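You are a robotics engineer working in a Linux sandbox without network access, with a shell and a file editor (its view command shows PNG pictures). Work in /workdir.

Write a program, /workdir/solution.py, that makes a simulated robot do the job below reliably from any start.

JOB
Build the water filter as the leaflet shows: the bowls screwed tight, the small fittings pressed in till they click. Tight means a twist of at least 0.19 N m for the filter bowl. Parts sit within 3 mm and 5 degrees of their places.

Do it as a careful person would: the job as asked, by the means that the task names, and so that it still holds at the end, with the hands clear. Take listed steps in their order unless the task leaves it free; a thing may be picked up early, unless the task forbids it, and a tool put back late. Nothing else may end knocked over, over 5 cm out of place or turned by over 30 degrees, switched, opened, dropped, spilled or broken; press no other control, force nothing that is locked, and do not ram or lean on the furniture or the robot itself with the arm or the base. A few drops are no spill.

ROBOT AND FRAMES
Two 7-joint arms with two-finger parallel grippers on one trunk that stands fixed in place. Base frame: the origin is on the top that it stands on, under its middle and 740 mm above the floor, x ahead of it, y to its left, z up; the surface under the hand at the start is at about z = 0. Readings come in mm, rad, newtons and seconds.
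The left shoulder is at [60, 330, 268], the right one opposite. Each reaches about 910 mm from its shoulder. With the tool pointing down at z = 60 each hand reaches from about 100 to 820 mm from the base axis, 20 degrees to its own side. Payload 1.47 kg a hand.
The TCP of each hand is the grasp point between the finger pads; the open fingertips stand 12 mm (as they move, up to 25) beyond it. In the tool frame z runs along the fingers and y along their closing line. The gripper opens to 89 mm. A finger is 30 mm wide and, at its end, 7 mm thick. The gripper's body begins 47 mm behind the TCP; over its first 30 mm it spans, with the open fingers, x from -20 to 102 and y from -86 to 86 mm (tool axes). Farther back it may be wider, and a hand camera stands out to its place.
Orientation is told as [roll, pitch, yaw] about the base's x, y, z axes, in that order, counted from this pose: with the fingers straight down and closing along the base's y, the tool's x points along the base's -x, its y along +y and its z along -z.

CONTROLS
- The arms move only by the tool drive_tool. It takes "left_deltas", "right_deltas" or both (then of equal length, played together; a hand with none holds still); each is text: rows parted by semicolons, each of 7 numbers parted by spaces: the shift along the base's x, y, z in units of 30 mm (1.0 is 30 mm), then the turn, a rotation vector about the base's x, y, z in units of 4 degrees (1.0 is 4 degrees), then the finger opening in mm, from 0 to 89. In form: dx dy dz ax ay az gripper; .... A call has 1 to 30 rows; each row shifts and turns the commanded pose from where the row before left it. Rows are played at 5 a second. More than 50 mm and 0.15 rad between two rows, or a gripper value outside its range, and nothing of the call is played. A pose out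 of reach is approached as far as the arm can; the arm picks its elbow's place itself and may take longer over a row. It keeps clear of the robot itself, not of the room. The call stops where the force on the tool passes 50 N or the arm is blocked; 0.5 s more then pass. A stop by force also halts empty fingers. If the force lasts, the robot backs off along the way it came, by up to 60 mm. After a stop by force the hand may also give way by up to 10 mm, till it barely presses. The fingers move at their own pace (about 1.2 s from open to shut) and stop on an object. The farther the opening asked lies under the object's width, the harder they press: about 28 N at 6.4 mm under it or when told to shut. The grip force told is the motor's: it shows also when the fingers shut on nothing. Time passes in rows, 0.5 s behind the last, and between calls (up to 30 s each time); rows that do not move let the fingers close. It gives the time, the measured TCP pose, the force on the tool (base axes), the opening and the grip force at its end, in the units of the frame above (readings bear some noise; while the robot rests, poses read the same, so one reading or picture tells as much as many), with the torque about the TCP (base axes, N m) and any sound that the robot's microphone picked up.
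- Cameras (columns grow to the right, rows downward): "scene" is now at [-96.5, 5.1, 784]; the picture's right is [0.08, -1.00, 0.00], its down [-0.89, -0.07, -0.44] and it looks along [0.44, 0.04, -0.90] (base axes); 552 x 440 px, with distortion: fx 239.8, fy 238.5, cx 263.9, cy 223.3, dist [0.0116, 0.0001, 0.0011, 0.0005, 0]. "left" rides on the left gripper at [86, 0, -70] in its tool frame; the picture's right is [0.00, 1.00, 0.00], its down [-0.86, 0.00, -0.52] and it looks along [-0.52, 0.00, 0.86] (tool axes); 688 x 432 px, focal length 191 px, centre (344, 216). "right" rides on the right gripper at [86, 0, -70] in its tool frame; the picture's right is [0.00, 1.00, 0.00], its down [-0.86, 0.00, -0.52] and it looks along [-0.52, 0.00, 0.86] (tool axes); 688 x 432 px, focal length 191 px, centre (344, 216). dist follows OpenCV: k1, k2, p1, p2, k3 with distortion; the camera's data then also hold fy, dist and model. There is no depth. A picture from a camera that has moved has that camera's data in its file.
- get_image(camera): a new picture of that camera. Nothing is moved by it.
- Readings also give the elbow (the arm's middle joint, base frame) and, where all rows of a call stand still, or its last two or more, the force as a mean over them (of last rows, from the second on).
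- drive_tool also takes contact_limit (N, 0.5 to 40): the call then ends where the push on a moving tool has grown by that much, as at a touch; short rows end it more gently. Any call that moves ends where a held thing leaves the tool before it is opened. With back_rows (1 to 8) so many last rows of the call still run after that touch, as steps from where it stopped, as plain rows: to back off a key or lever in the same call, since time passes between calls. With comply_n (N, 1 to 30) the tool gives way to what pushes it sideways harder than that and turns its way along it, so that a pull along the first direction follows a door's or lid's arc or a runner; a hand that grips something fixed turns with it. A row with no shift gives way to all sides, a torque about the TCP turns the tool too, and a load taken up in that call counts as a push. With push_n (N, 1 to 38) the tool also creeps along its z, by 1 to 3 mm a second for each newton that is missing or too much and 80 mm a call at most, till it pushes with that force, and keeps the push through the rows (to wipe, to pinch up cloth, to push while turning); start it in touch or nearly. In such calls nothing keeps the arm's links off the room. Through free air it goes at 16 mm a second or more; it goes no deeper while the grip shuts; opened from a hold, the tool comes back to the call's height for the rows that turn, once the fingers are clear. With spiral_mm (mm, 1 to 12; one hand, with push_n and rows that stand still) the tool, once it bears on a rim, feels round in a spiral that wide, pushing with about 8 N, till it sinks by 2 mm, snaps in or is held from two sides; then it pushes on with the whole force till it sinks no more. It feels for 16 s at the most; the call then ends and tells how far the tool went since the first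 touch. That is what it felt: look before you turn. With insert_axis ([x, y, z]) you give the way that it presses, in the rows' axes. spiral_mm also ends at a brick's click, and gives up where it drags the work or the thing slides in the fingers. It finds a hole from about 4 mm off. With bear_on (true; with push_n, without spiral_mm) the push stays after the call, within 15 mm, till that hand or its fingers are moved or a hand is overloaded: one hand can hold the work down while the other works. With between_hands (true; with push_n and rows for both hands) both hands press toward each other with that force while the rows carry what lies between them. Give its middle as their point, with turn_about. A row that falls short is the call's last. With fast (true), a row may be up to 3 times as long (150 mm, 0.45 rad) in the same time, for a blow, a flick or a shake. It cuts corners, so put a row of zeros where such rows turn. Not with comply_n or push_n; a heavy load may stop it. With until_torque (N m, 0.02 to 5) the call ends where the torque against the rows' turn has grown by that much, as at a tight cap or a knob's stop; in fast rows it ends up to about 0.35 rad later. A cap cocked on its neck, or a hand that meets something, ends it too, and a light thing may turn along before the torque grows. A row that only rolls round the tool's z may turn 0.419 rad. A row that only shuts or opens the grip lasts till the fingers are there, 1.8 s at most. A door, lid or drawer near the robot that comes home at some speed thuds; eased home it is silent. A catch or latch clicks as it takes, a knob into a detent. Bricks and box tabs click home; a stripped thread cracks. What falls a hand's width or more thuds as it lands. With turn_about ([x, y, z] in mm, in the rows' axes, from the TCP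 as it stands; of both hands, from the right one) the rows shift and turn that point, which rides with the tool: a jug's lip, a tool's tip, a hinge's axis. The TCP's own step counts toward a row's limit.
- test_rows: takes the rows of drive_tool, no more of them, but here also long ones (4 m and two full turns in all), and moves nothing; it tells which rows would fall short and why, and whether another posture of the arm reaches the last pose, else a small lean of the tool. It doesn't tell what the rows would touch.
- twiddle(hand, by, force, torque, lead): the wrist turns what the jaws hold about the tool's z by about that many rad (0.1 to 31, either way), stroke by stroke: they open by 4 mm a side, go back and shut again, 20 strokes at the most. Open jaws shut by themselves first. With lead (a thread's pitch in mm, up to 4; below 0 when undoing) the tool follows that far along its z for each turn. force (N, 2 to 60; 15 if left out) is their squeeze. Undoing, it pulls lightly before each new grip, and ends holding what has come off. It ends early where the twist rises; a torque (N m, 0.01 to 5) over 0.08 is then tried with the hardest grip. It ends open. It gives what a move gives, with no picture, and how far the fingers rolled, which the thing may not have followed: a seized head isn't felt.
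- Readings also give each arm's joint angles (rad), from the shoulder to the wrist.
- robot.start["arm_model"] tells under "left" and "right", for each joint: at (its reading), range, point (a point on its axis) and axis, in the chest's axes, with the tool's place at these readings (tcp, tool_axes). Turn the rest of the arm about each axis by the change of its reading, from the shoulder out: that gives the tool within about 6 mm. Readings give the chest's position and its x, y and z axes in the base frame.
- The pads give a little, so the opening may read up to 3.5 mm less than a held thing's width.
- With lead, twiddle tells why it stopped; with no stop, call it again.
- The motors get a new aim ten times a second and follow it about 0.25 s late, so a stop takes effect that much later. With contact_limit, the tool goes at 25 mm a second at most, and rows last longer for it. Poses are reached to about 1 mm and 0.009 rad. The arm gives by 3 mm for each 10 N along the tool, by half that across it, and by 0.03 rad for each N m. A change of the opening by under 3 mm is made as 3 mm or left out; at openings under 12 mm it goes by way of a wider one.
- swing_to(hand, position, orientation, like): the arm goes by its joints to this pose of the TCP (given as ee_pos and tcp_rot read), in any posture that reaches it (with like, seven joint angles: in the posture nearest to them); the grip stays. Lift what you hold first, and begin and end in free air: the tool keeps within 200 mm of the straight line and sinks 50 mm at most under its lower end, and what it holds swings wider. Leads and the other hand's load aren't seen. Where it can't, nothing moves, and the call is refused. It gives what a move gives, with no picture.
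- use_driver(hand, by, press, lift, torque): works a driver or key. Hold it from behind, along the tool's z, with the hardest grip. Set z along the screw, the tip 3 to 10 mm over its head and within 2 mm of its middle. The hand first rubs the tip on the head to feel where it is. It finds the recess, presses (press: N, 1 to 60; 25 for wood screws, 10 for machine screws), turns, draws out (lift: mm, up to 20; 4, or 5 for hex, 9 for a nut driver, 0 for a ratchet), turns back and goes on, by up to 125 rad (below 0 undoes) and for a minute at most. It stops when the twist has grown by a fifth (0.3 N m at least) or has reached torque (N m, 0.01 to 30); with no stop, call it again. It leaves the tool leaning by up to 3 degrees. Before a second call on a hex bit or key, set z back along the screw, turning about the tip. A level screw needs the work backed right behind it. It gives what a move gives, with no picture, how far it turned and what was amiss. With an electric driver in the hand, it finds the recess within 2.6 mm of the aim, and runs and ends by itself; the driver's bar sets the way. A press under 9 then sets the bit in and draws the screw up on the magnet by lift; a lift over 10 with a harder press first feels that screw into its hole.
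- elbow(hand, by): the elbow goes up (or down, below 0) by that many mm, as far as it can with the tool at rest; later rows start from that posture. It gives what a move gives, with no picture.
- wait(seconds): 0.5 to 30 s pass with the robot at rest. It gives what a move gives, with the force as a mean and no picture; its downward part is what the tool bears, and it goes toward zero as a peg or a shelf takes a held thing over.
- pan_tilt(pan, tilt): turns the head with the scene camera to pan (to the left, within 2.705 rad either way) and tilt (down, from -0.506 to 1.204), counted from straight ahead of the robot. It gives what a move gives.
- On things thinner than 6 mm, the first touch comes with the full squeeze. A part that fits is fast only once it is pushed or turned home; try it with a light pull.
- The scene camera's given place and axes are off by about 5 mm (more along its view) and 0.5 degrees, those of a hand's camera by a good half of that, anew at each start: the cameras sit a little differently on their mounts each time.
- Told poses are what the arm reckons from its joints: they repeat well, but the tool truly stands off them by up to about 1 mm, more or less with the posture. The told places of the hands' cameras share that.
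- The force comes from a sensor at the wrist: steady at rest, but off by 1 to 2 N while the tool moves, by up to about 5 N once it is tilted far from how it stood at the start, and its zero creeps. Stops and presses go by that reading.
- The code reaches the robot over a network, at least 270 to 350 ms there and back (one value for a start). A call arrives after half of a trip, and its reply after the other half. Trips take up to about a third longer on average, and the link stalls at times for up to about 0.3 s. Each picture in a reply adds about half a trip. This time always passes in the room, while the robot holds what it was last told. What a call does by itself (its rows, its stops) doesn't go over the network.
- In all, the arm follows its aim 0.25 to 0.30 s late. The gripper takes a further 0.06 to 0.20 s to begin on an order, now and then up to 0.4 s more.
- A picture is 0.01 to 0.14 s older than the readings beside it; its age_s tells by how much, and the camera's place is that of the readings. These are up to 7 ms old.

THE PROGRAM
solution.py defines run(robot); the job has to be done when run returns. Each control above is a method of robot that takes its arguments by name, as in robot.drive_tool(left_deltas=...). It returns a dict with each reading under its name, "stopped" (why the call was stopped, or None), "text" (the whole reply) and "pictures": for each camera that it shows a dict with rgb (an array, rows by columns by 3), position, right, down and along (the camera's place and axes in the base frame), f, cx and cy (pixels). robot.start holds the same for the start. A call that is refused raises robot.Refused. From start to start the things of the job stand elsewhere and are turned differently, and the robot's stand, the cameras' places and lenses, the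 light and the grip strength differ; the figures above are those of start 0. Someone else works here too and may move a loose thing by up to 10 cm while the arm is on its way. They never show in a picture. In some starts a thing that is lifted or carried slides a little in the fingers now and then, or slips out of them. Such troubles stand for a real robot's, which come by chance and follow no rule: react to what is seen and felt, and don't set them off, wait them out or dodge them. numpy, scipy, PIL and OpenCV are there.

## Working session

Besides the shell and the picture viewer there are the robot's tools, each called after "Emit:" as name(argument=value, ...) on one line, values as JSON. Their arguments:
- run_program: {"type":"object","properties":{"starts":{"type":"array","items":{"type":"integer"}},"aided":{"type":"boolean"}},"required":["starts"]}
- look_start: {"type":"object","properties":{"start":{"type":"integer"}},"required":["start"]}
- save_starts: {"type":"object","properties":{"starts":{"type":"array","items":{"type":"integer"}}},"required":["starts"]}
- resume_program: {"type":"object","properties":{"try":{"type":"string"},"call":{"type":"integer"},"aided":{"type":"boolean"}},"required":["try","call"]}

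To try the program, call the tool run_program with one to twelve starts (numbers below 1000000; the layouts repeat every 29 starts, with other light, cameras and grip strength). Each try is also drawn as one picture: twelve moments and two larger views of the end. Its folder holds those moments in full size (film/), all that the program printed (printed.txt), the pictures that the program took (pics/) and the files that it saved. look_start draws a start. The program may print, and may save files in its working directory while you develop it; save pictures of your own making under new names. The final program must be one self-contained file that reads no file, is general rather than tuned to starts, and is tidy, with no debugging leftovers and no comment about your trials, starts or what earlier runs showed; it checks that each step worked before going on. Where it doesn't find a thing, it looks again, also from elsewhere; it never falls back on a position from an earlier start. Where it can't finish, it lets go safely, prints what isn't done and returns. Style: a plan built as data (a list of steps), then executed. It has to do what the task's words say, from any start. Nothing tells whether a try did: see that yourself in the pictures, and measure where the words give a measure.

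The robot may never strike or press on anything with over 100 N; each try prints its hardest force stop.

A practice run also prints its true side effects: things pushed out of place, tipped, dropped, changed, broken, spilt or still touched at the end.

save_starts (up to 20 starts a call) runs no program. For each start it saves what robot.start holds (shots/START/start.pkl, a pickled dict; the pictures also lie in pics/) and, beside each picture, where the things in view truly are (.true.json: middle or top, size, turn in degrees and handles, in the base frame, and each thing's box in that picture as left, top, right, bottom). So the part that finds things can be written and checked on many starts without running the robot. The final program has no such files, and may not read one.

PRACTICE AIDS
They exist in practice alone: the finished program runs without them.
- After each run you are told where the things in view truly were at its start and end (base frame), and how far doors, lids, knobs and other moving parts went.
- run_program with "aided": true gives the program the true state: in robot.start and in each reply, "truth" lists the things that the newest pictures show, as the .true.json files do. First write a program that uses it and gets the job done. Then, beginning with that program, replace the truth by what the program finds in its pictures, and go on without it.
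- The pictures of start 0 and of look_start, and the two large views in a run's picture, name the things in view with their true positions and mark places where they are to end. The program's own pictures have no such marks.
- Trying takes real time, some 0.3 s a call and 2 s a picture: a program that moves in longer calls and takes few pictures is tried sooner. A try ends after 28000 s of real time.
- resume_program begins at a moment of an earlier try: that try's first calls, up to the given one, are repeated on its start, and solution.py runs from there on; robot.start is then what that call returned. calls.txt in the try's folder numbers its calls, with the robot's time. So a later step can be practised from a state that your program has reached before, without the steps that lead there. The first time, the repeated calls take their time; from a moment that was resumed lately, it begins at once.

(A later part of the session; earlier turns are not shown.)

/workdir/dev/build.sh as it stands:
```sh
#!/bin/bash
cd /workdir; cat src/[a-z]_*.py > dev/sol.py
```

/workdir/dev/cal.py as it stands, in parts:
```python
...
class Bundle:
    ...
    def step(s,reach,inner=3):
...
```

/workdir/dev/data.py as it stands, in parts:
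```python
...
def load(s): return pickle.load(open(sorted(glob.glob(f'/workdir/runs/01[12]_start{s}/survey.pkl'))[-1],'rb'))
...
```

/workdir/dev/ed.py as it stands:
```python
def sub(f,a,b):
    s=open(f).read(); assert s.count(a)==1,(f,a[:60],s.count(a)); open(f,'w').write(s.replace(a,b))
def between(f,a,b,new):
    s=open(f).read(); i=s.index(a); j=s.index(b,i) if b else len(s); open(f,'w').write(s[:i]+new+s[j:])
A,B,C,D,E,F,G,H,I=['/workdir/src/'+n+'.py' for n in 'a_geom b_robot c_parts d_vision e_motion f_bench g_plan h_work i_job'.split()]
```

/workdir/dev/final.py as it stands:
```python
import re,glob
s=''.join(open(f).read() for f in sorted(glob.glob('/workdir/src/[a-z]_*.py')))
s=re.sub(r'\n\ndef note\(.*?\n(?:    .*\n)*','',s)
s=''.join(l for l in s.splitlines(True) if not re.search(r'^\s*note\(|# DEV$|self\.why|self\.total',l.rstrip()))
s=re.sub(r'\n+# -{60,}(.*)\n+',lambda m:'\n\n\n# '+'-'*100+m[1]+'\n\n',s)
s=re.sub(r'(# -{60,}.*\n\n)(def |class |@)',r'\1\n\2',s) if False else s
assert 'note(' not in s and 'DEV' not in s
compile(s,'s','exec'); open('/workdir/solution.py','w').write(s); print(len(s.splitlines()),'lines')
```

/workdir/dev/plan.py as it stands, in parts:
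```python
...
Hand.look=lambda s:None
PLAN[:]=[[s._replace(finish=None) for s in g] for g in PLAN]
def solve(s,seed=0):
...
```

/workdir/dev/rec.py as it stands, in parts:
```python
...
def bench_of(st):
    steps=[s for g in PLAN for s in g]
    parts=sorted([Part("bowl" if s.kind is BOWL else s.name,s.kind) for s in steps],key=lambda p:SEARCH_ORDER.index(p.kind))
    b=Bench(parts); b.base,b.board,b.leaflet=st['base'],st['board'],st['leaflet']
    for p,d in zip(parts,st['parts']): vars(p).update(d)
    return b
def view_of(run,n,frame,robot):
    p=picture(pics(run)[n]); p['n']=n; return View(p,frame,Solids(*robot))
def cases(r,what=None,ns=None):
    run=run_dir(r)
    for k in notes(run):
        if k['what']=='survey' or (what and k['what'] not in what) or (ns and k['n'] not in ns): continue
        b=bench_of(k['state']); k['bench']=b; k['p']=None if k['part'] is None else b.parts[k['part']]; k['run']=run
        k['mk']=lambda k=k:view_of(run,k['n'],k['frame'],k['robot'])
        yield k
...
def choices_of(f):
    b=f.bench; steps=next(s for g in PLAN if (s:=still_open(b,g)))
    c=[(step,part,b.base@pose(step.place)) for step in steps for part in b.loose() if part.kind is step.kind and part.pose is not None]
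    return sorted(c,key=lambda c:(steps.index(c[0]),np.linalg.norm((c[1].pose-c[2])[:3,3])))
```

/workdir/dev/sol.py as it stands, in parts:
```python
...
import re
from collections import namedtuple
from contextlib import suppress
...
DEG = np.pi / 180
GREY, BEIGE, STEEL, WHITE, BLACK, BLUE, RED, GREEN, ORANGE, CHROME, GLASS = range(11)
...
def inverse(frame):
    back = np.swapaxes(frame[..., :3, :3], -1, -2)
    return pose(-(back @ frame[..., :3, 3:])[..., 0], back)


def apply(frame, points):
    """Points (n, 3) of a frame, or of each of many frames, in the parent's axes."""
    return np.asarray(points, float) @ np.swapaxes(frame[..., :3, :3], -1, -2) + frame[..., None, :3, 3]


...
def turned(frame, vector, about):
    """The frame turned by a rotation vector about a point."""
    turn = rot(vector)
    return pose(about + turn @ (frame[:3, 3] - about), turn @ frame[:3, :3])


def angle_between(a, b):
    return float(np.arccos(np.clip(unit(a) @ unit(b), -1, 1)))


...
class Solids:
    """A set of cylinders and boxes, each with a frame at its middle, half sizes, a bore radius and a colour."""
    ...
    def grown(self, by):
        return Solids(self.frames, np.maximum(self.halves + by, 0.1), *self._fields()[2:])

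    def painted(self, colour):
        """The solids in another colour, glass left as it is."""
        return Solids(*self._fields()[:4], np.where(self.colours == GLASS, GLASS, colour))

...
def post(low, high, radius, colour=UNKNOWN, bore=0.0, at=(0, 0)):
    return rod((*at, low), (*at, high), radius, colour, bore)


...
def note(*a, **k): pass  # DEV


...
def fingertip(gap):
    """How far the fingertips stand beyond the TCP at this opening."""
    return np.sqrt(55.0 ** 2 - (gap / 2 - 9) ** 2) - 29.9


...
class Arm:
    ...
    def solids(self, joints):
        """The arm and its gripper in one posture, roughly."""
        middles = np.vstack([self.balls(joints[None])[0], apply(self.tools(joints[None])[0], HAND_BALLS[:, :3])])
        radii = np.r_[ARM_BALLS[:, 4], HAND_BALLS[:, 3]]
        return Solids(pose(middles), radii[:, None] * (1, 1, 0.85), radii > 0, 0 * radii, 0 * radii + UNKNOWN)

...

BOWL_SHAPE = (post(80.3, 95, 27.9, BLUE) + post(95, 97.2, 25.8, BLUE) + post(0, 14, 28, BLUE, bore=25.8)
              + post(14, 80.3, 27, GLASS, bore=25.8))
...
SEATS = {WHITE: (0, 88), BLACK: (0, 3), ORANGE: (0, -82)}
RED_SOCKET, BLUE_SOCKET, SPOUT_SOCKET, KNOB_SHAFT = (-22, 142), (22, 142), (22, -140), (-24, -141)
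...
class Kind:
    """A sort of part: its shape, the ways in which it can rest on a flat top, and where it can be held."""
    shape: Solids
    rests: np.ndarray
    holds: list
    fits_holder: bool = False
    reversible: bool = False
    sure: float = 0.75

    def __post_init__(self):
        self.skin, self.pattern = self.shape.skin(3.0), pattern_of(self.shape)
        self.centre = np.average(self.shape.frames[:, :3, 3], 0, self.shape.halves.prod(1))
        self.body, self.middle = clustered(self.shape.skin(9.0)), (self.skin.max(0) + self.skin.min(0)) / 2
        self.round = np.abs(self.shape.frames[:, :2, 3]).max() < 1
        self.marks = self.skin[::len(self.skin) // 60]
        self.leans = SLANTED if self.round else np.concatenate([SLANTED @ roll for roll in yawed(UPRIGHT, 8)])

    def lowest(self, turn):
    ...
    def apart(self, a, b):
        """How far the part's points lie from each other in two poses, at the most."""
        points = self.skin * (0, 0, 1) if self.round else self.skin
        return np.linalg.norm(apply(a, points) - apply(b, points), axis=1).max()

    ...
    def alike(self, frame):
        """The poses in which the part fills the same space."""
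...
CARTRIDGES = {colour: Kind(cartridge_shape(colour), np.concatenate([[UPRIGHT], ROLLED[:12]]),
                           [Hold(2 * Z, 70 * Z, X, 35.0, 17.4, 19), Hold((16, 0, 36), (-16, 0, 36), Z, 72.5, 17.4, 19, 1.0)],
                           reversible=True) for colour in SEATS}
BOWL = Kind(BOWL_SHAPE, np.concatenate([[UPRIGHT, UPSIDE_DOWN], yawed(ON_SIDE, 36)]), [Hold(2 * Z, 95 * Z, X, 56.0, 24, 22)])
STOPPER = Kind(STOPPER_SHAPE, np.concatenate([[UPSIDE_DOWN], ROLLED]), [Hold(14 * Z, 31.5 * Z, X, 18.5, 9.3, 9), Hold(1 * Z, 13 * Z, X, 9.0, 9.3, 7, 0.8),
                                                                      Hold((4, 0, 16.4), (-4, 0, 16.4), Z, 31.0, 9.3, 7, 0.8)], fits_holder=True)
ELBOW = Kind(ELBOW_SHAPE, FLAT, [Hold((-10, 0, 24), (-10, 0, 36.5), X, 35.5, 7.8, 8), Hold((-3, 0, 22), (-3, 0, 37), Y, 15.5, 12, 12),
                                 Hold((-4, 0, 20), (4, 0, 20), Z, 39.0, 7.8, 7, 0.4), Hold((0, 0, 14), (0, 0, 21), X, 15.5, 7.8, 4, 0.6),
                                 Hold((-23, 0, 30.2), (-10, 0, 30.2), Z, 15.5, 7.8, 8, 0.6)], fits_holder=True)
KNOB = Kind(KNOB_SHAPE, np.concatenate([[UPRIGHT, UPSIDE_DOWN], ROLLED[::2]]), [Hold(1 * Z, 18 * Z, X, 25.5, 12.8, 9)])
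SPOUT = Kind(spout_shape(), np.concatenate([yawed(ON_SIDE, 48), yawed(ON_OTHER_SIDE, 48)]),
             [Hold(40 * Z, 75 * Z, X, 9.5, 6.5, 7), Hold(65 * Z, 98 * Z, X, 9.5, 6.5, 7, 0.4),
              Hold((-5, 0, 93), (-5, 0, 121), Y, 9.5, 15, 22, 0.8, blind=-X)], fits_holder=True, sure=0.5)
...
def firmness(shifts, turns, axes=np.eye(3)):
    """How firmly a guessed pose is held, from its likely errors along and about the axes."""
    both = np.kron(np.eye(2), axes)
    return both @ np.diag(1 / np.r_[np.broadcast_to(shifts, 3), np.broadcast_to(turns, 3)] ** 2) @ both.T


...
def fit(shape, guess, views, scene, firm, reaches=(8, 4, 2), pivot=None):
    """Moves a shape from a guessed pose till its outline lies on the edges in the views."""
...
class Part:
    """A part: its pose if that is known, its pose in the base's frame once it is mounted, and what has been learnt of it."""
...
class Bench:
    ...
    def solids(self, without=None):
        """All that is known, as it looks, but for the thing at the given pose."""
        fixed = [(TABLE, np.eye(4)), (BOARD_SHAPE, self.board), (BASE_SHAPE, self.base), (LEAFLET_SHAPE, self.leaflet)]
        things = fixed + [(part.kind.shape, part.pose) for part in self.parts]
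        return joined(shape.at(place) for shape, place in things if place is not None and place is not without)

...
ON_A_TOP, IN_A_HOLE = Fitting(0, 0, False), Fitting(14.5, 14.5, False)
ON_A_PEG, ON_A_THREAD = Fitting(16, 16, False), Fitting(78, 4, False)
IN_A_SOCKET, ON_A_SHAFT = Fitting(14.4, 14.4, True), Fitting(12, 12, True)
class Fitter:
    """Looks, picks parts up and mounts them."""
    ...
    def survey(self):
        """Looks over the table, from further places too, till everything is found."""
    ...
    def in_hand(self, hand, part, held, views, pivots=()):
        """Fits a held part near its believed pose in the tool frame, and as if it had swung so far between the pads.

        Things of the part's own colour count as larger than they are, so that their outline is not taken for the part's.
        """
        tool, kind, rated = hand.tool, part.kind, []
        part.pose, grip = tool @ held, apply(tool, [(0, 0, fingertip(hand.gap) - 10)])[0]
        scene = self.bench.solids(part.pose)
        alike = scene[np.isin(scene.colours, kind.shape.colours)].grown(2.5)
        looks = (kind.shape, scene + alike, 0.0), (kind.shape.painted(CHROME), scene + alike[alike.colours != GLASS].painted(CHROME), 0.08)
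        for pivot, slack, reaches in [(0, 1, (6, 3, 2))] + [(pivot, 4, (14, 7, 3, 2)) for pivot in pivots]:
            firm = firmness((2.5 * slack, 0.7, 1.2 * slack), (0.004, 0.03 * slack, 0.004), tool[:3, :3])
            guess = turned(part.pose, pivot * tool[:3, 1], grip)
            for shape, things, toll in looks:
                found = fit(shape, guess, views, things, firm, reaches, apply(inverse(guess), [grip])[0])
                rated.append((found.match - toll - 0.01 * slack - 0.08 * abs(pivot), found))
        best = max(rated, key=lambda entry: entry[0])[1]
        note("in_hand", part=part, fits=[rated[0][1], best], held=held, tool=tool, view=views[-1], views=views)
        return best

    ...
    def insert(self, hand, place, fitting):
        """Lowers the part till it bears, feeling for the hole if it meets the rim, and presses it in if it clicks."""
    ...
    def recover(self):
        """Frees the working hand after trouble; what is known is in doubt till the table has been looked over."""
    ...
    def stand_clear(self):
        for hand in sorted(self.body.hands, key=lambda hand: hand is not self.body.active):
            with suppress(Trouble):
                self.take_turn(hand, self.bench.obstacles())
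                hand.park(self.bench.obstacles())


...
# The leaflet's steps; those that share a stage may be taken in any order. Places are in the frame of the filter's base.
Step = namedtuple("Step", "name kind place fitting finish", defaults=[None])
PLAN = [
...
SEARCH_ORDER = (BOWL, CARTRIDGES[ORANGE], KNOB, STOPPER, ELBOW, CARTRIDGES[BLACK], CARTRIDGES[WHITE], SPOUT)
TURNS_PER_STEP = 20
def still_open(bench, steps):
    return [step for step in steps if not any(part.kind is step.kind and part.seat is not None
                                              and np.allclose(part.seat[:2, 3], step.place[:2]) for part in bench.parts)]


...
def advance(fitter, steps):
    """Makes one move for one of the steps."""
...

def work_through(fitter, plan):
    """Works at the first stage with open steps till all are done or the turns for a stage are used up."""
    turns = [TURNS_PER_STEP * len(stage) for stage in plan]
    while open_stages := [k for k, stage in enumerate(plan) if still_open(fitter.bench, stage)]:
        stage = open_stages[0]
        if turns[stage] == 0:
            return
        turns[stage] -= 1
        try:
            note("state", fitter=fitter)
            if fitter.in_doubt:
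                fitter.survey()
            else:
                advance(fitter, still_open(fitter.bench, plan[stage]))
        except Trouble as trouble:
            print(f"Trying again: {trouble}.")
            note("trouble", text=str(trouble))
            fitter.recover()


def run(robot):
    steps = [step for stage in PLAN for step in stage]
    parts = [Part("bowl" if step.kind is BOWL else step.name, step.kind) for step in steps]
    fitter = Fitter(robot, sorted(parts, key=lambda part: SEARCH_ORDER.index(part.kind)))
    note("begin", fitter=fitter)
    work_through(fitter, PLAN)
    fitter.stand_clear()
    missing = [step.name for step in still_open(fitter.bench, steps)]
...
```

View /tmp/m.png

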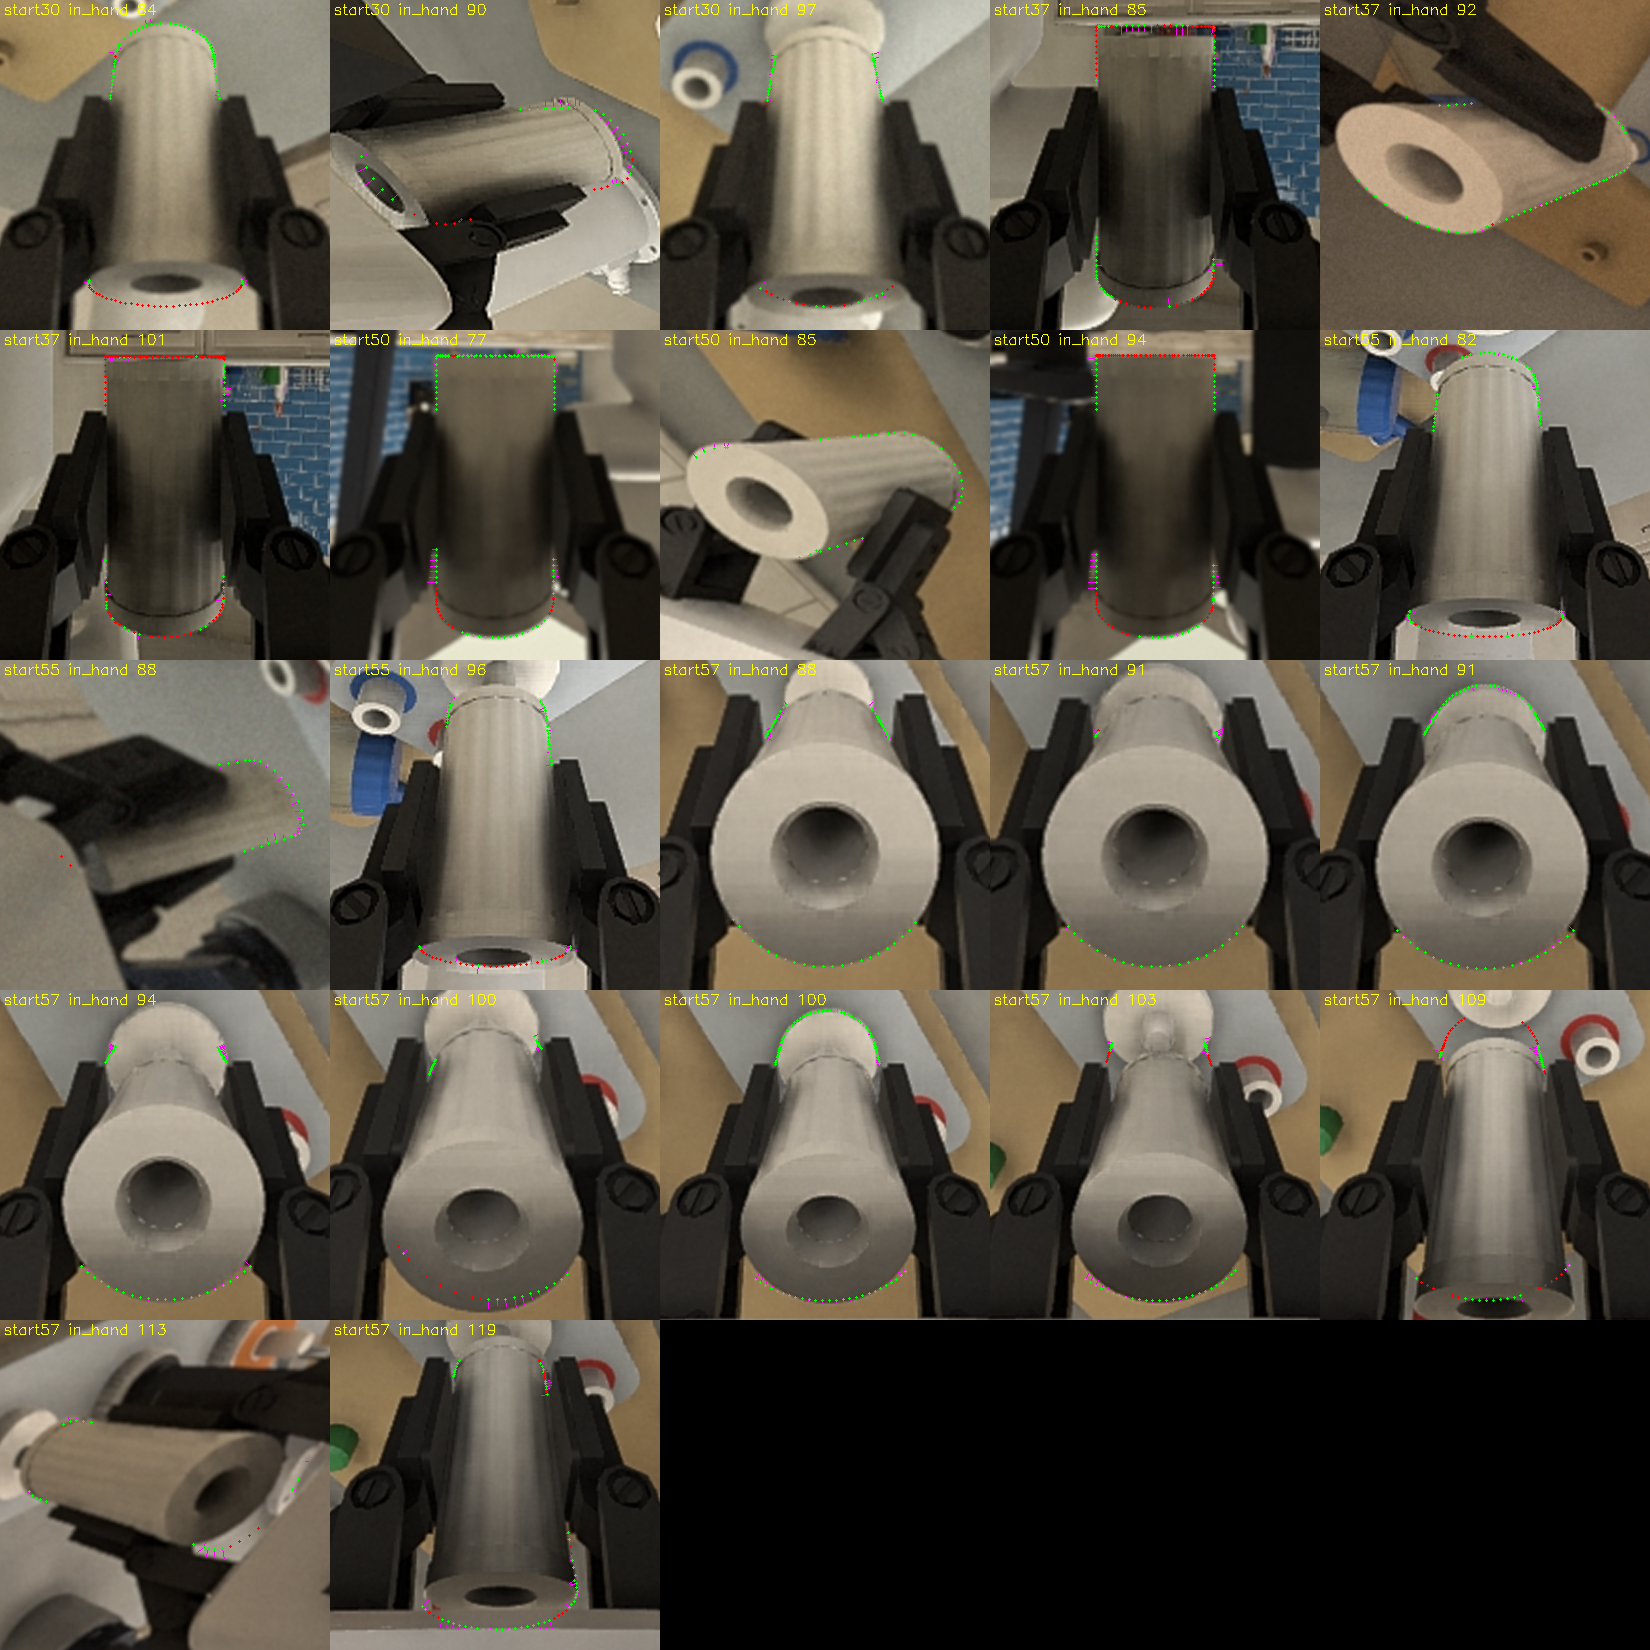

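```bash
cd /workdir; cp -r src /tmp/src_ctx9a; cat > dev/t_ih3.py <<'EOF'
import sys; sys.path.insert(0,'/workdir/dev')
from rec import *
import types,collections
np.set_printoptions(precision=1,suppress=True)
def rated(bench,tool,gap,part,held,views,pivots,bore):
    kind,out=part.kind,[]
    part.pose,grip=tool@held,apply(tool,[(0,0,fingertip(gap)-10)])[0]
    scene=bench.solids(part.pose); alike=scene[np.isin(scene.colours,kind.shape.colours)].grown(2.5)
    det=(post(-0.15,0,bore,CHROME)+post(72.2,72.35,bore,CHROME)) if bore else Solids()
    looks=(kind.shape+det,scene+alike,0.0),(kind.shape.painted(CHROME)+det.painted(BLACK),scene+alike[alike.colours!=GLASS].painted(CHROME),0.08)
    for pivot,slack,reaches in [(0,1,(6,3,2))]+[(p,4,(14,7,3,2)) for p in pivots]:
        firm=firmness((2.5*slack,0.7,1.2*slack),(0.004,0.03*slack,0.004),tool[:3,:3]); guess=turned(part.pose,pivot*tool[:3,1],grip)
        for j,(shape,things,toll) in enumerate(looks):
            f=fit(shape,guess,views,things,firm,reaches,apply(inverse(guess),[grip])[0])
            out.append((f.match,f.seen,j,slack,pivot,kind.apart(f.pose,part.pose),f.pose))
    return out
R=[]
for r in sys.argv[2:]:
    for k in cases(r,['in_hand']):
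        p=k['p']; ts=[t for t in k['truth'] if p.name in t['name']]
        if not ts or 'cartr' not in p.name or (p.name[0]!='w' and len(R)%3): continue
        views=[view_of(k['run'],*m) for m in k['more']]+[k['mk']()]
        def errs(P):
            e=np.linalg.norm(apply(P,[p.kind.middle])[0]-ts[0]['centre']); tl=angle_between(P[:3,2],Z)/DEG
            return e,min(abs(tl-ts[0]['tilt']),abs(180-tl-ts[0]['tilt']))
        rec=dict(run=r,n=k['n'],name=p.name,nv=len(views),prior=errs(k['tool']@k['held']))
        for bore in (0,8.2):
            rec[bore]=[(*o[:6],*errs(o[6])) for o in rated(k['bench'],k['tool'],35.,p,k['held'],views,np.arange(-45,46,15)*DEG,bore)]
        R.append(rec)
pickle.dump(R,open(sys.argv[1],'wb'))
EOF
cd /workdir; (OMP_NUM_THREADS=1 python3 dev/t_ih3.py /tmp/ih_a.pkl $(ls runs | grep 021_) > /tmp/a.log 2>&1 &) ; OMP_NUM_THREADS=1 timeout 560 python3 dev/t_ih3.py /tmp/ih_b.pkl $(ls runs | grep -E "020_|018_") 2>&1 | tail; sleep 20; cat /tmp/a.log; ls -la /tmp/ih_*
```

```text
-rw-r--r-- 1 agent agent 90885 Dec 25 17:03 /tmp/ih_a.pkl
-rw-r--r-- 1 agent agent 34149 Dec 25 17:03 /tmp/ih_b.pkl
```

```bash
cd /workdir; cat > dev/t_ih4.py <<'EOF'
import pickle,numpy as np,collections
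R=pickle.load(open('/tmp/ih_a.pkl','rb'))+pickle.load(open('/tmp/ih_b.pkl','rb'))
print(len(R),collections.Counter((r['name'][:5],r['nv']) for r in R))
def pick(L,wide,dt):
    L=[o for o in L if wide or o[3]==1]
    return max(L,key=lambda o:o[0]-0.08*o[2]-0.01*o[3]-0.08*abs(o[4])-dt*min(o[5],15))
for r in R:
    if r['name'][0]!='w': continue
    s='%s %d v%d prior %.0f/%.0f |'%(r['run'][2:],r['n'],r['nv'],*r['prior'])
    for bore in (0,8.2):
        for wide,dt in ((0,0),(1,0),(1,.008)):
            o=pick(r[bore],wide,dt); s+=' %.2f:%2.0f/%2.0f'%(o[0],o[6],o[7])
        s+=' |'
    print(s)
for bore in (0,8.2):
  for wide,dt in ((0,0),(1,0),(1,.004),(1,.008)):
    for nm in 'wbo':
        v=np.array([pick(r[bore],wide,dt) for r in R if r['name'][0]==nm])
        if len(v): print(bore,wide,dt,nm,len(v),'match %.2f low %d bad %d'%(np.median(v[:,0]),(v[:,0]<.72).sum(),((v[:,6]>4.5)|(v[:,7]>5)).sum()),end=' ; ')
    print()
EOF
python3 dev/t_ih4.py
```

```text
44 Counter({('white', 1): 33, ('white', 2): 9, ('black', 1): 1, ('orang', 1): 1})
1_start30 84 v1 prior 1/1 | 0.56: 1/ 0 0.73: 6/13 0.57: 5/ 2 | 0.69: 1/ 1 0.69: 1/ 1 0.69: 1/ 1 |
1_start30 90 v2 prior 1/1 | 0.52: 3/ 0 0.50: 3/ 8 0.44: 2/ 0 | 0.36: 1/ 0 0.58: 2/ 1 0.58: 2/ 1 |
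1_start30 97 v1 prior 8/16 | 0.62: 7/16 0.62: 7/16 0.62: 7/16 | 0.39: 7/16 0.78: 2/ 1 0.78: 2/ 1 |
1_start37 85 v1 prior 0/1 | 0.87: 4/ 0 0.87: 4/ 0 0.87: 4/ 0 | 0.86: 4/ 0 0.86: 4/ 0 0.86: 4/ 0 |
1_start37 92 v2 prior 1/1 | 0.85: 1/ 0 0.85: 1/ 0 0.85: 1/ 0 | 0.80: 1/ 0 0.80: 1/ 0 0.80: 1/ 0 |
1_start37 101 v1 prior 1/0 | 0.91: 2/ 0 0.91: 2/ 0 0.91: 2/ 0 | 0.86: 2/ 1 0.86: 2/ 1 0.86: 2/ 1 |
1_start39 89 v1 prior 1/1 | 0.92: 1/ 0 0.92: 1/ 0 0.92: 1/ 0 | 0.94: 1/ 0 0.94: 1/ 0 0.94: 1/ 0 |
1_start39 92 v1 prior 0/1 | 0.85: 1/ 0 0.85: 1/ 0 0.85: 1/ 0 | 0.87: 1/ 0 0.87: 1/ 0 0.87: 1/ 0 |
1_start39 118 v1 prior 1/0 | 0.76: 2/ 1 0.76: 2/ 1 0.76: 2/ 1 | 0.76: 2/ 1 0.76: 2/ 1 0.76: 2/ 1 |
1_start39 121 v1 prior 1/1 | 0.83: 1/ 1 0.83: 1/ 1 0.83: 1/ 1 | 0.82: 1/ 1 0.82: 1/ 1 0.82: 1/ 1 |
1_start45 139 v1 prior 1/1 | 0.89: 3/ 0 0.97: 4/ 1 0.97: 4/ 1 | 0.98: 3/ 0 0.98: 3/ 0 0.98: 3/ 0 |
1_start45 142 v1 prior 0/0 | 0.89: 2/ 1 0.89: 2/ 1 0.89: 2/ 1 | 0.95: 2/ 1 0.95: 2/ 1 0.95: 2/ 1 |
1_start47 76 v1 prior 2/0 | 0.83: 2/ 1 0.83: 2/ 1 0.83: 2/ 1 | 0.92: 2/ 1 0.92: 2/ 1 0.92: 2/ 1 |
1_start47 79 v1 prior 2/0 | 0.91: 3/ 1 0.91: 3/ 1 0.91: 3/ 1 | 0.95: 3/ 1 0.95: 3/ 1 0.95: 3/ 1 |
1_start50 77 v1 prior 2/0 | 0.66: 1/ 0 0.77: 5/ 1 0.66: 1/ 0 | 0.77: 4/ 0 0.83: 5/ 1 0.83: 5/ 1 |
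1_start50 85 v2 prior 2/0 | 0.70: 1/ 0 0.70: 1/ 0 0.70: 1/ 0 | 0.73: 1/ 0 0.73: 1/ 0 0.73: 1/ 0 |
1_start50 94 v1 prior 1/0 | 0.80: 1/ 0 0.80: 1/ 0 0.80: 1/ 0 | 0.82: 1/ 0 0.82: 1/ 0 0.82: 1/ 0 |
1_start55 82 v1 prior 1/0 | 0.57: 2/ 0 0.70: 8/18 0.57: 2/ 0 | 0.73: 2/ 0 0.73: 2/ 0 0.73: 2/ 0 |
1_start55 88 v2 prior 1/0 | 0.50: 1/ 0 0.74: 3/ 1 0.74: 3/ 1 | 0.65: 1/ 1 0.65: 1/ 1 0.65: 1/ 1 |
1_start55 96 v1 prior 3/0 | 0.60: 3/ 0 0.67: 7/ 3 0.67: 7/ 3 | 0.72: 1/ 0 0.76: 3/ 0 0.72: 1/ 0 |
1_start57 88 v1 prior 1/0 | 0.90: 3/ 1 0.90: 3/ 1 0.90: 3/ 1 | 0.89: 2/ 1 0.89: 2/ 1 0.89: 2/ 1 |
1_start57 91 v1 prior 2/0 | 0.88: 4/ 0 0.88: 4/ 0 0.88: 4/ 0 | 0.93: 3/ 1 0.93: 3/ 1 0.93: 3/ 1 |
1_start57 91 v1 prior 2/0 | 0.88: 4/ 0 0.88: 4/ 0 0.88: 4/ 0 | 0.93: 3/ 1 0.93: 3/ 1 0.93: 3/ 1 |
1_start57 94 v1 prior 13/3 | 0.85:10/ 2 0.85:10/ 2 0.85:10/ 2 | 0.88: 7/ 2 0.88: 7/ 2 0.88: 7/ 2 |
1_start57 100 v1 prior 15/6 | 0.66:12/ 5 0.85: 5/ 5 0.85: 5/ 5 | 0.19:16/ 6 0.81: 5/ 1 0.81: 5/ 1 |
1_start57 100 v1 prior 15/6 | 0.66:12/ 5 0.85: 5/ 5 0.85: 5/ 5 | 0.19:16/ 6 0.81: 5/ 1 0.81: 5/ 1 |
1_start57 103 v1 prior 17/10 | 0.41:16/ 9 0.87: 3/ 1 0.87: 3/ 1 | 0.52:16/ 8 0.86: 4/ 0 0.86: 4/ 0 |
1_start57 109 v1 prior 24/13 | 0.25:21/11 0.68:13/ 8 0.68:13/ 8 | 0.13:24/13 0.68: 6/ 2 0.68: 6/ 2 |
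1_start57 113 v2 prior 24/13 | 0.25:19/11 0.67:11/11 0.67:11/11 | 0.20:20/13 0.49:21/ 4 0.49:21/ 4 |
1_start57 119 v1 prior 7/10 | 0.53: 6/ 9 0.55:18/ 4 0.53: 6/ 9 | 0.41: 5/ 9 0.72: 2/ 0 0.72: 2/ 0 |
8_start30 105 v1 prior 2/0 | 0.60: 2/ 1 0.80: 6/13 0.60: 2/ 1 | 0.76: 2/ 1 0.76: 2/ 1 0.76: 2/ 1 |
8_start30 112 v2 prior 1/0 | 0.53: 1/ 0 0.71: 7/16 0.53: 1/ 0 | 0.68: 2/ 1 0.68: 2/ 1 0.68: 2/ 1 |
8_start30 119 v1 prior 5/13 | 0.61: 6/12 0.62: 9/ 4 0.61: 6/12 | 0.34: 5/12 0.77: 1/ 0 0.77: 1/ 0 |
8_start55 128 v1 prior 1/0 | 0.65: 2/ 1 0.74: 6/13 0.65: 2/ 1 | 0.80: 2/ 0 0.80: 2/ 0 0.80: 2/ 0 |
8_start55 135 v2 prior 2/0 | 0.62: 2/ 2 0.62: 2/ 2 0.62: 2/ 2 | 0.72: 1/ 1 0.72: 1/ 1 0.72: 1/ 1 |
8_start55 142 v1 prior 5/10 | 0.72: 6/ 9 0.72: 6/ 9 0.72: 6/ 9 | 0.45: 6/ 9 0.76: 3/ 0 0.76: 3/ 0 |
8_start6 106 v1 prior 1/0 | 0.71: 1/ 1 0.71: 1/ 1 0.71: 1/ 1 | 0.76: 1/ 0 0.76: 1/ 0 0.76: 1/ 0 |
8_start6 112 v2 prior 1/0 | 0.79: 0/ 0 0.79: 0/ 0 0.79: 0/ 0 | 0.83: 0/ 0 0.83: 0/ 0 0.83: 0/ 0 |
8_start6 119 v1 prior 0/0 | 0.89: 0/ 1 0.89: 0/ 1 0.89: 0/ 1 | 0.90: 1/ 1 0.90: 1/ 1 0.90: 1/ 1 |
8_start9 107 v1 prior 1/0 | 0.80: 1/ 0 0.80: 1/ 0 0.80: 1/ 0 | 0.87: 1/ 0 0.87: 1/ 0 0.87: 1/ 0 |
8_start9 113 v2 prior 1/0 | 0.71: 1/ 1 0.71: 1/ 1 0.71: 1/ 1 | 0.78: 0/ 0 0.78: 0/ 0 0.78: 0/ 0 |
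8_start9 120 v1 prior 1/1 | 0.70: 2/ 0 0.76: 8/ 5 0.76: 8/ 5 | 0.86: 2/ 0 0.86: 2/ 0 0.86: 2/ 0 |
0 0 0 w 42 match 0.71 low 22 bad 10 ; 0 0 0 b 1 match 0.94 low 0 bad 0 ; 0 0 0 o 1 match 0.97 low 0 bad 0 ; 
0 1 0 w 42 match 0.79 low 13 bad 18 ; 0 1 0 b 1 match 0.94 low 0 bad 0 ; 0 1 0 o 1 match 0.97 low 0 bad 0 ; 
0 1 0.004 w 42 match 0.79 low 15 bad 14 ; 0 1 0.004 b 1 match 0.94 low 0 bad 0 ; 0 1 0.004 o 1 match 0.97 low 0 bad 0 ; 
0 1 0.008 w 42 match 0.78 low 17 bad 12 ; 0 1 0.008 b 1 match 0.94 low 0 bad 0 ; 0 1 0.008 o 1 match 0.97 low 0 bad 0 ; 
8.2 0 0 w 42 match 0.78 low 13 bad 10 ; 8.2 0 0 b 1 match 0.97 low 0 bad 0 ; 8.2 0 0 o 1 match 0.97 low 0 bad 0 ; 
8.2 1 0 w 42 match 0.81 low 6 bad 6 ; 8.2 1 0 b 1 match 0.97 low 0 bad 0 ; 8.2 1 0 o 1 match 0.97 low 0 bad 0 ; 
8.2 1 0.004 w 42 match 0.81 low 6 bad 6 ; 8.2 1 0.004 b 1 match 0.97 low 0 bad 0 ; 8.2 1 0.004 o 1 match 0.97 low 0 bad 0 ; 
8.2 1 0.008 w 42 match 0.81 low 6 bad 6 ; 8.2 1 0.008 b 1 match 0.97 low 0 bad 0 ; 8.2 1 0.008 o 1 match 0.97 low 0 bad 0 ; 
```

```bash
cd /workdir/dev; cat > /tmp/e1.py <<'EOF'
import sys; sys.path.insert(0,'/workdir/dev')
from ed import *
sub(C,'''    """A sort of part: its shape, the ways in which it can rest on a flat top, and where it can be held."""''',
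'''    """A sort of part: its shape, the ways in which it can rest on a flat top, and where it can be held.

    A fit that matches better than sure can be trusted; details are marks that show only from close by.
    """''')
sub(C,'''    sure: float = 0.75
''','''    sure: float = 0.75
    details: Solids = Solids()
''')
sub(C,'''                           reversible=True) for colour in SEATS}''','''                           reversible=True, details=CARTRIDGE_BORES) for colour in SEATS}''')
sub(C,'''BOWL_SHAPE = (''','''CARTRIDGE_BORES = post(-0.15, 0, 8.2) + post(72.2, 72.35, 8.2)
BOWL_SHAPE = (''')
sub(H,'''        looks = (kind.shape, scene + alike, 0.0), (kind.shape.painted(CHROME), scene + alike[alike.colours != GLASS].painted(CHROME), 0.08)
''','''        by_colour = kind.shape + kind.details.painted(CHROME), scene + alike, 0.0
        by_edges = kind.shape.painted(CHROME) + kind.details.painted(BLACK), scene + alike[alike.colours != GLASS].painted(CHROME), 0.08
''')
sub(H,'''in looks:''','''in by_colour, by_edges:''')
sub(H,'''                rated.append((found.match - toll - 0.01 * slack - 0.08 * abs(pivot), found))''',
'''                moved = min(kind.apart(found.pose, part.pose), 15)
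                rated.append((found.match - toll - 0.01 * slack - 0.08 * abs(pivot) - 0.003 * moved, found))''')
between(I,'Step = namedtuple','SEARCH_ORDER','''Step = namedtuple("Step", "stage name kind place fitting finish", defaults=[None])
PLAN = [
    Step(1, "black cartridge", CARTRIDGES[BLACK], (*SEATS[BLACK], 44), ON_A_PEG),
    Step(1, "white cartridge", CARTRIDGES[WHITE], (*SEATS[WHITE], 44), ON_A_PEG),
    Step(1, "orange cartridge", CARTRIDGES[ORANGE], (*SEATS[ORANGE], 44), ON_A_PEG),
    Step(2, "middle bowl", BOWL, (*SEATS[BLACK], 40), ON_A_THREAD, Fitter.screw_tight),
    Step(3, "left bowl", BOWL, (*SEATS[WHITE], 40), ON_A_THREAD, Fitter.screw_tight),
    Step(4, "right bowl", BOWL, (*SEATS[ORANGE], 40), ON_A_THREAD, Fitter.screw_tight),
    Step(5, "flush stopper", STOPPER, (*RED_SOCKET, 34), IN_A_SOCKET),
    Step(6, "inlet elbow", ELBOW, (*BLUE_SOCKET, 34), IN_A_SOCKET),
    Step(7, "flow knob", KNOB, (*KNOB_SHAFT, 38), ON_A_SHAFT),
    Step(8, "spout", SPOUT, (*SPOUT_SOCKET, 34), IN_A_HOLE, Fitter.press_spout),
]
''')
between(I,'def work_through',None,'''def work_through(fitter, plan):
    """Works at the first stage with open steps till all are done or the turns for a stage are used up."""
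    turns = Counter(step.stage for step in plan * TURNS_PER_STEP)
    while (steps := still_open(fitter.bench, plan)) and turns[stage := steps[0].stage]:
        turns[stage] -= 1
        try:
            note("state", fitter=fitter)
            if fitter.in_doubt:
                fitter.survey()
            else:
                advance(fitter, [step for step in steps if step.stage == stage])
        except Trouble as trouble:
            print(f"Trying again: {trouble}.")
            note("trouble", text=str(trouble))
            fitter.recover()


def run(robot):
    parts = [Part("bowl" if step.kind is BOWL else step.name, step.kind) for step in PLAN]
    fitter = Fitter(robot, sorted(parts, key=lambda part: SEARCH_ORDER.index(part.kind)))
    note("begin", fitter=fitter)
    work_through(fitter, PLAN)
    fitter.stand_clear()
    missing = [step.name for step in still_open(fitter.bench, PLAN)]
    print(f"Not done: {', '.join(missing)}." if missing else "The filter is built.")
    note("end", fitter=fitter)
''')
sub(A,'from collections import namedtuple','from collections import Counter, namedtuple')
sub('/workdir/dev/rec.py','steps=[s for g in PLAN for s in g]','steps=PLAN')
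sub('/workdir/dev/rec.py','steps=next(s for g in PLAN if (s:=still_open(b,g)))','steps=still_open(b,PLAN); steps=[s for s in steps if s.stage==steps[0].stage]')
sub('/workdir/dev/plan.py','PLAN[:]=[[s._replace(finish=None) for s in g] for g in PLAN]','PLAN=[[s._replace(finish=None) for s in PLAN if s.stage==g] for g in range(1,9)]')
EOF
python3 /tmp/e1.py; cd /workdir; python3 -V; bash dev/build.sh; OMP_NUM_THREADS=1 python3 dev/t_ih2.py $(ls runs | grep 021_) 2>&1 | tail -20
```

```text
Python 3.13.15
('black ', 0, 1) 16 match 0.96 low 3 med [156.    1.3   0.4] bad 2
('black ', 0, 2) 2 match 0.30 low 2 med [260.   15.4  20.9] bad 2
('black ', 1, 2) 2 match 0.51 low 2 med [290.    3.5   1. ] bad 1
('flush ', 0, 1) 34 match 0.87 low 1 med [67.5  1.5  0.7] bad 0
('flush ', 0, 2) 1 match 0.71 low 1 med [90.   1.5  0.8] bad 0
('flush ', 1, 2) 1 match 0.84 low 0 med [76.   2.   5.3] bad 1
('inlet ', 0, 1) 49 match 0.90 low 7 med [89.   1.4  0.5] bad 5
('inlet ', 0, 2) 5 match 0.46 low 4 med [119.    1.7   5.6] bad 3
('inlet ', 1, 2) 5 match 0.71 low 3 med [119.    1.7   0.7] bad 2
('orange', 0, 1) 18 match 0.96 low 0 med [103.5   1.3   0.3] bad 0
('spout', 0, 1) 16 match 0.83 low 2 med [178.    2.1   0.4] bad 2
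('white ', 0, 1) 25 match 0.82 low 7 med [148.    2.6   0.7] bad 7
('white ', 0, 2) 5 match 0.65 low 3 med [240.    1.1   0.4] bad 1
('white ', 1, 1) 25 match 0.86 low 2 med [148.    2.3   0.6] bad 5
('white ', 1, 2) 5 match 0.65 low 3 med [240.    1.2   0.5] bad 1
```

```bash
cd /workdir; python3 dev/final.py
```

```text
2012 lines
```

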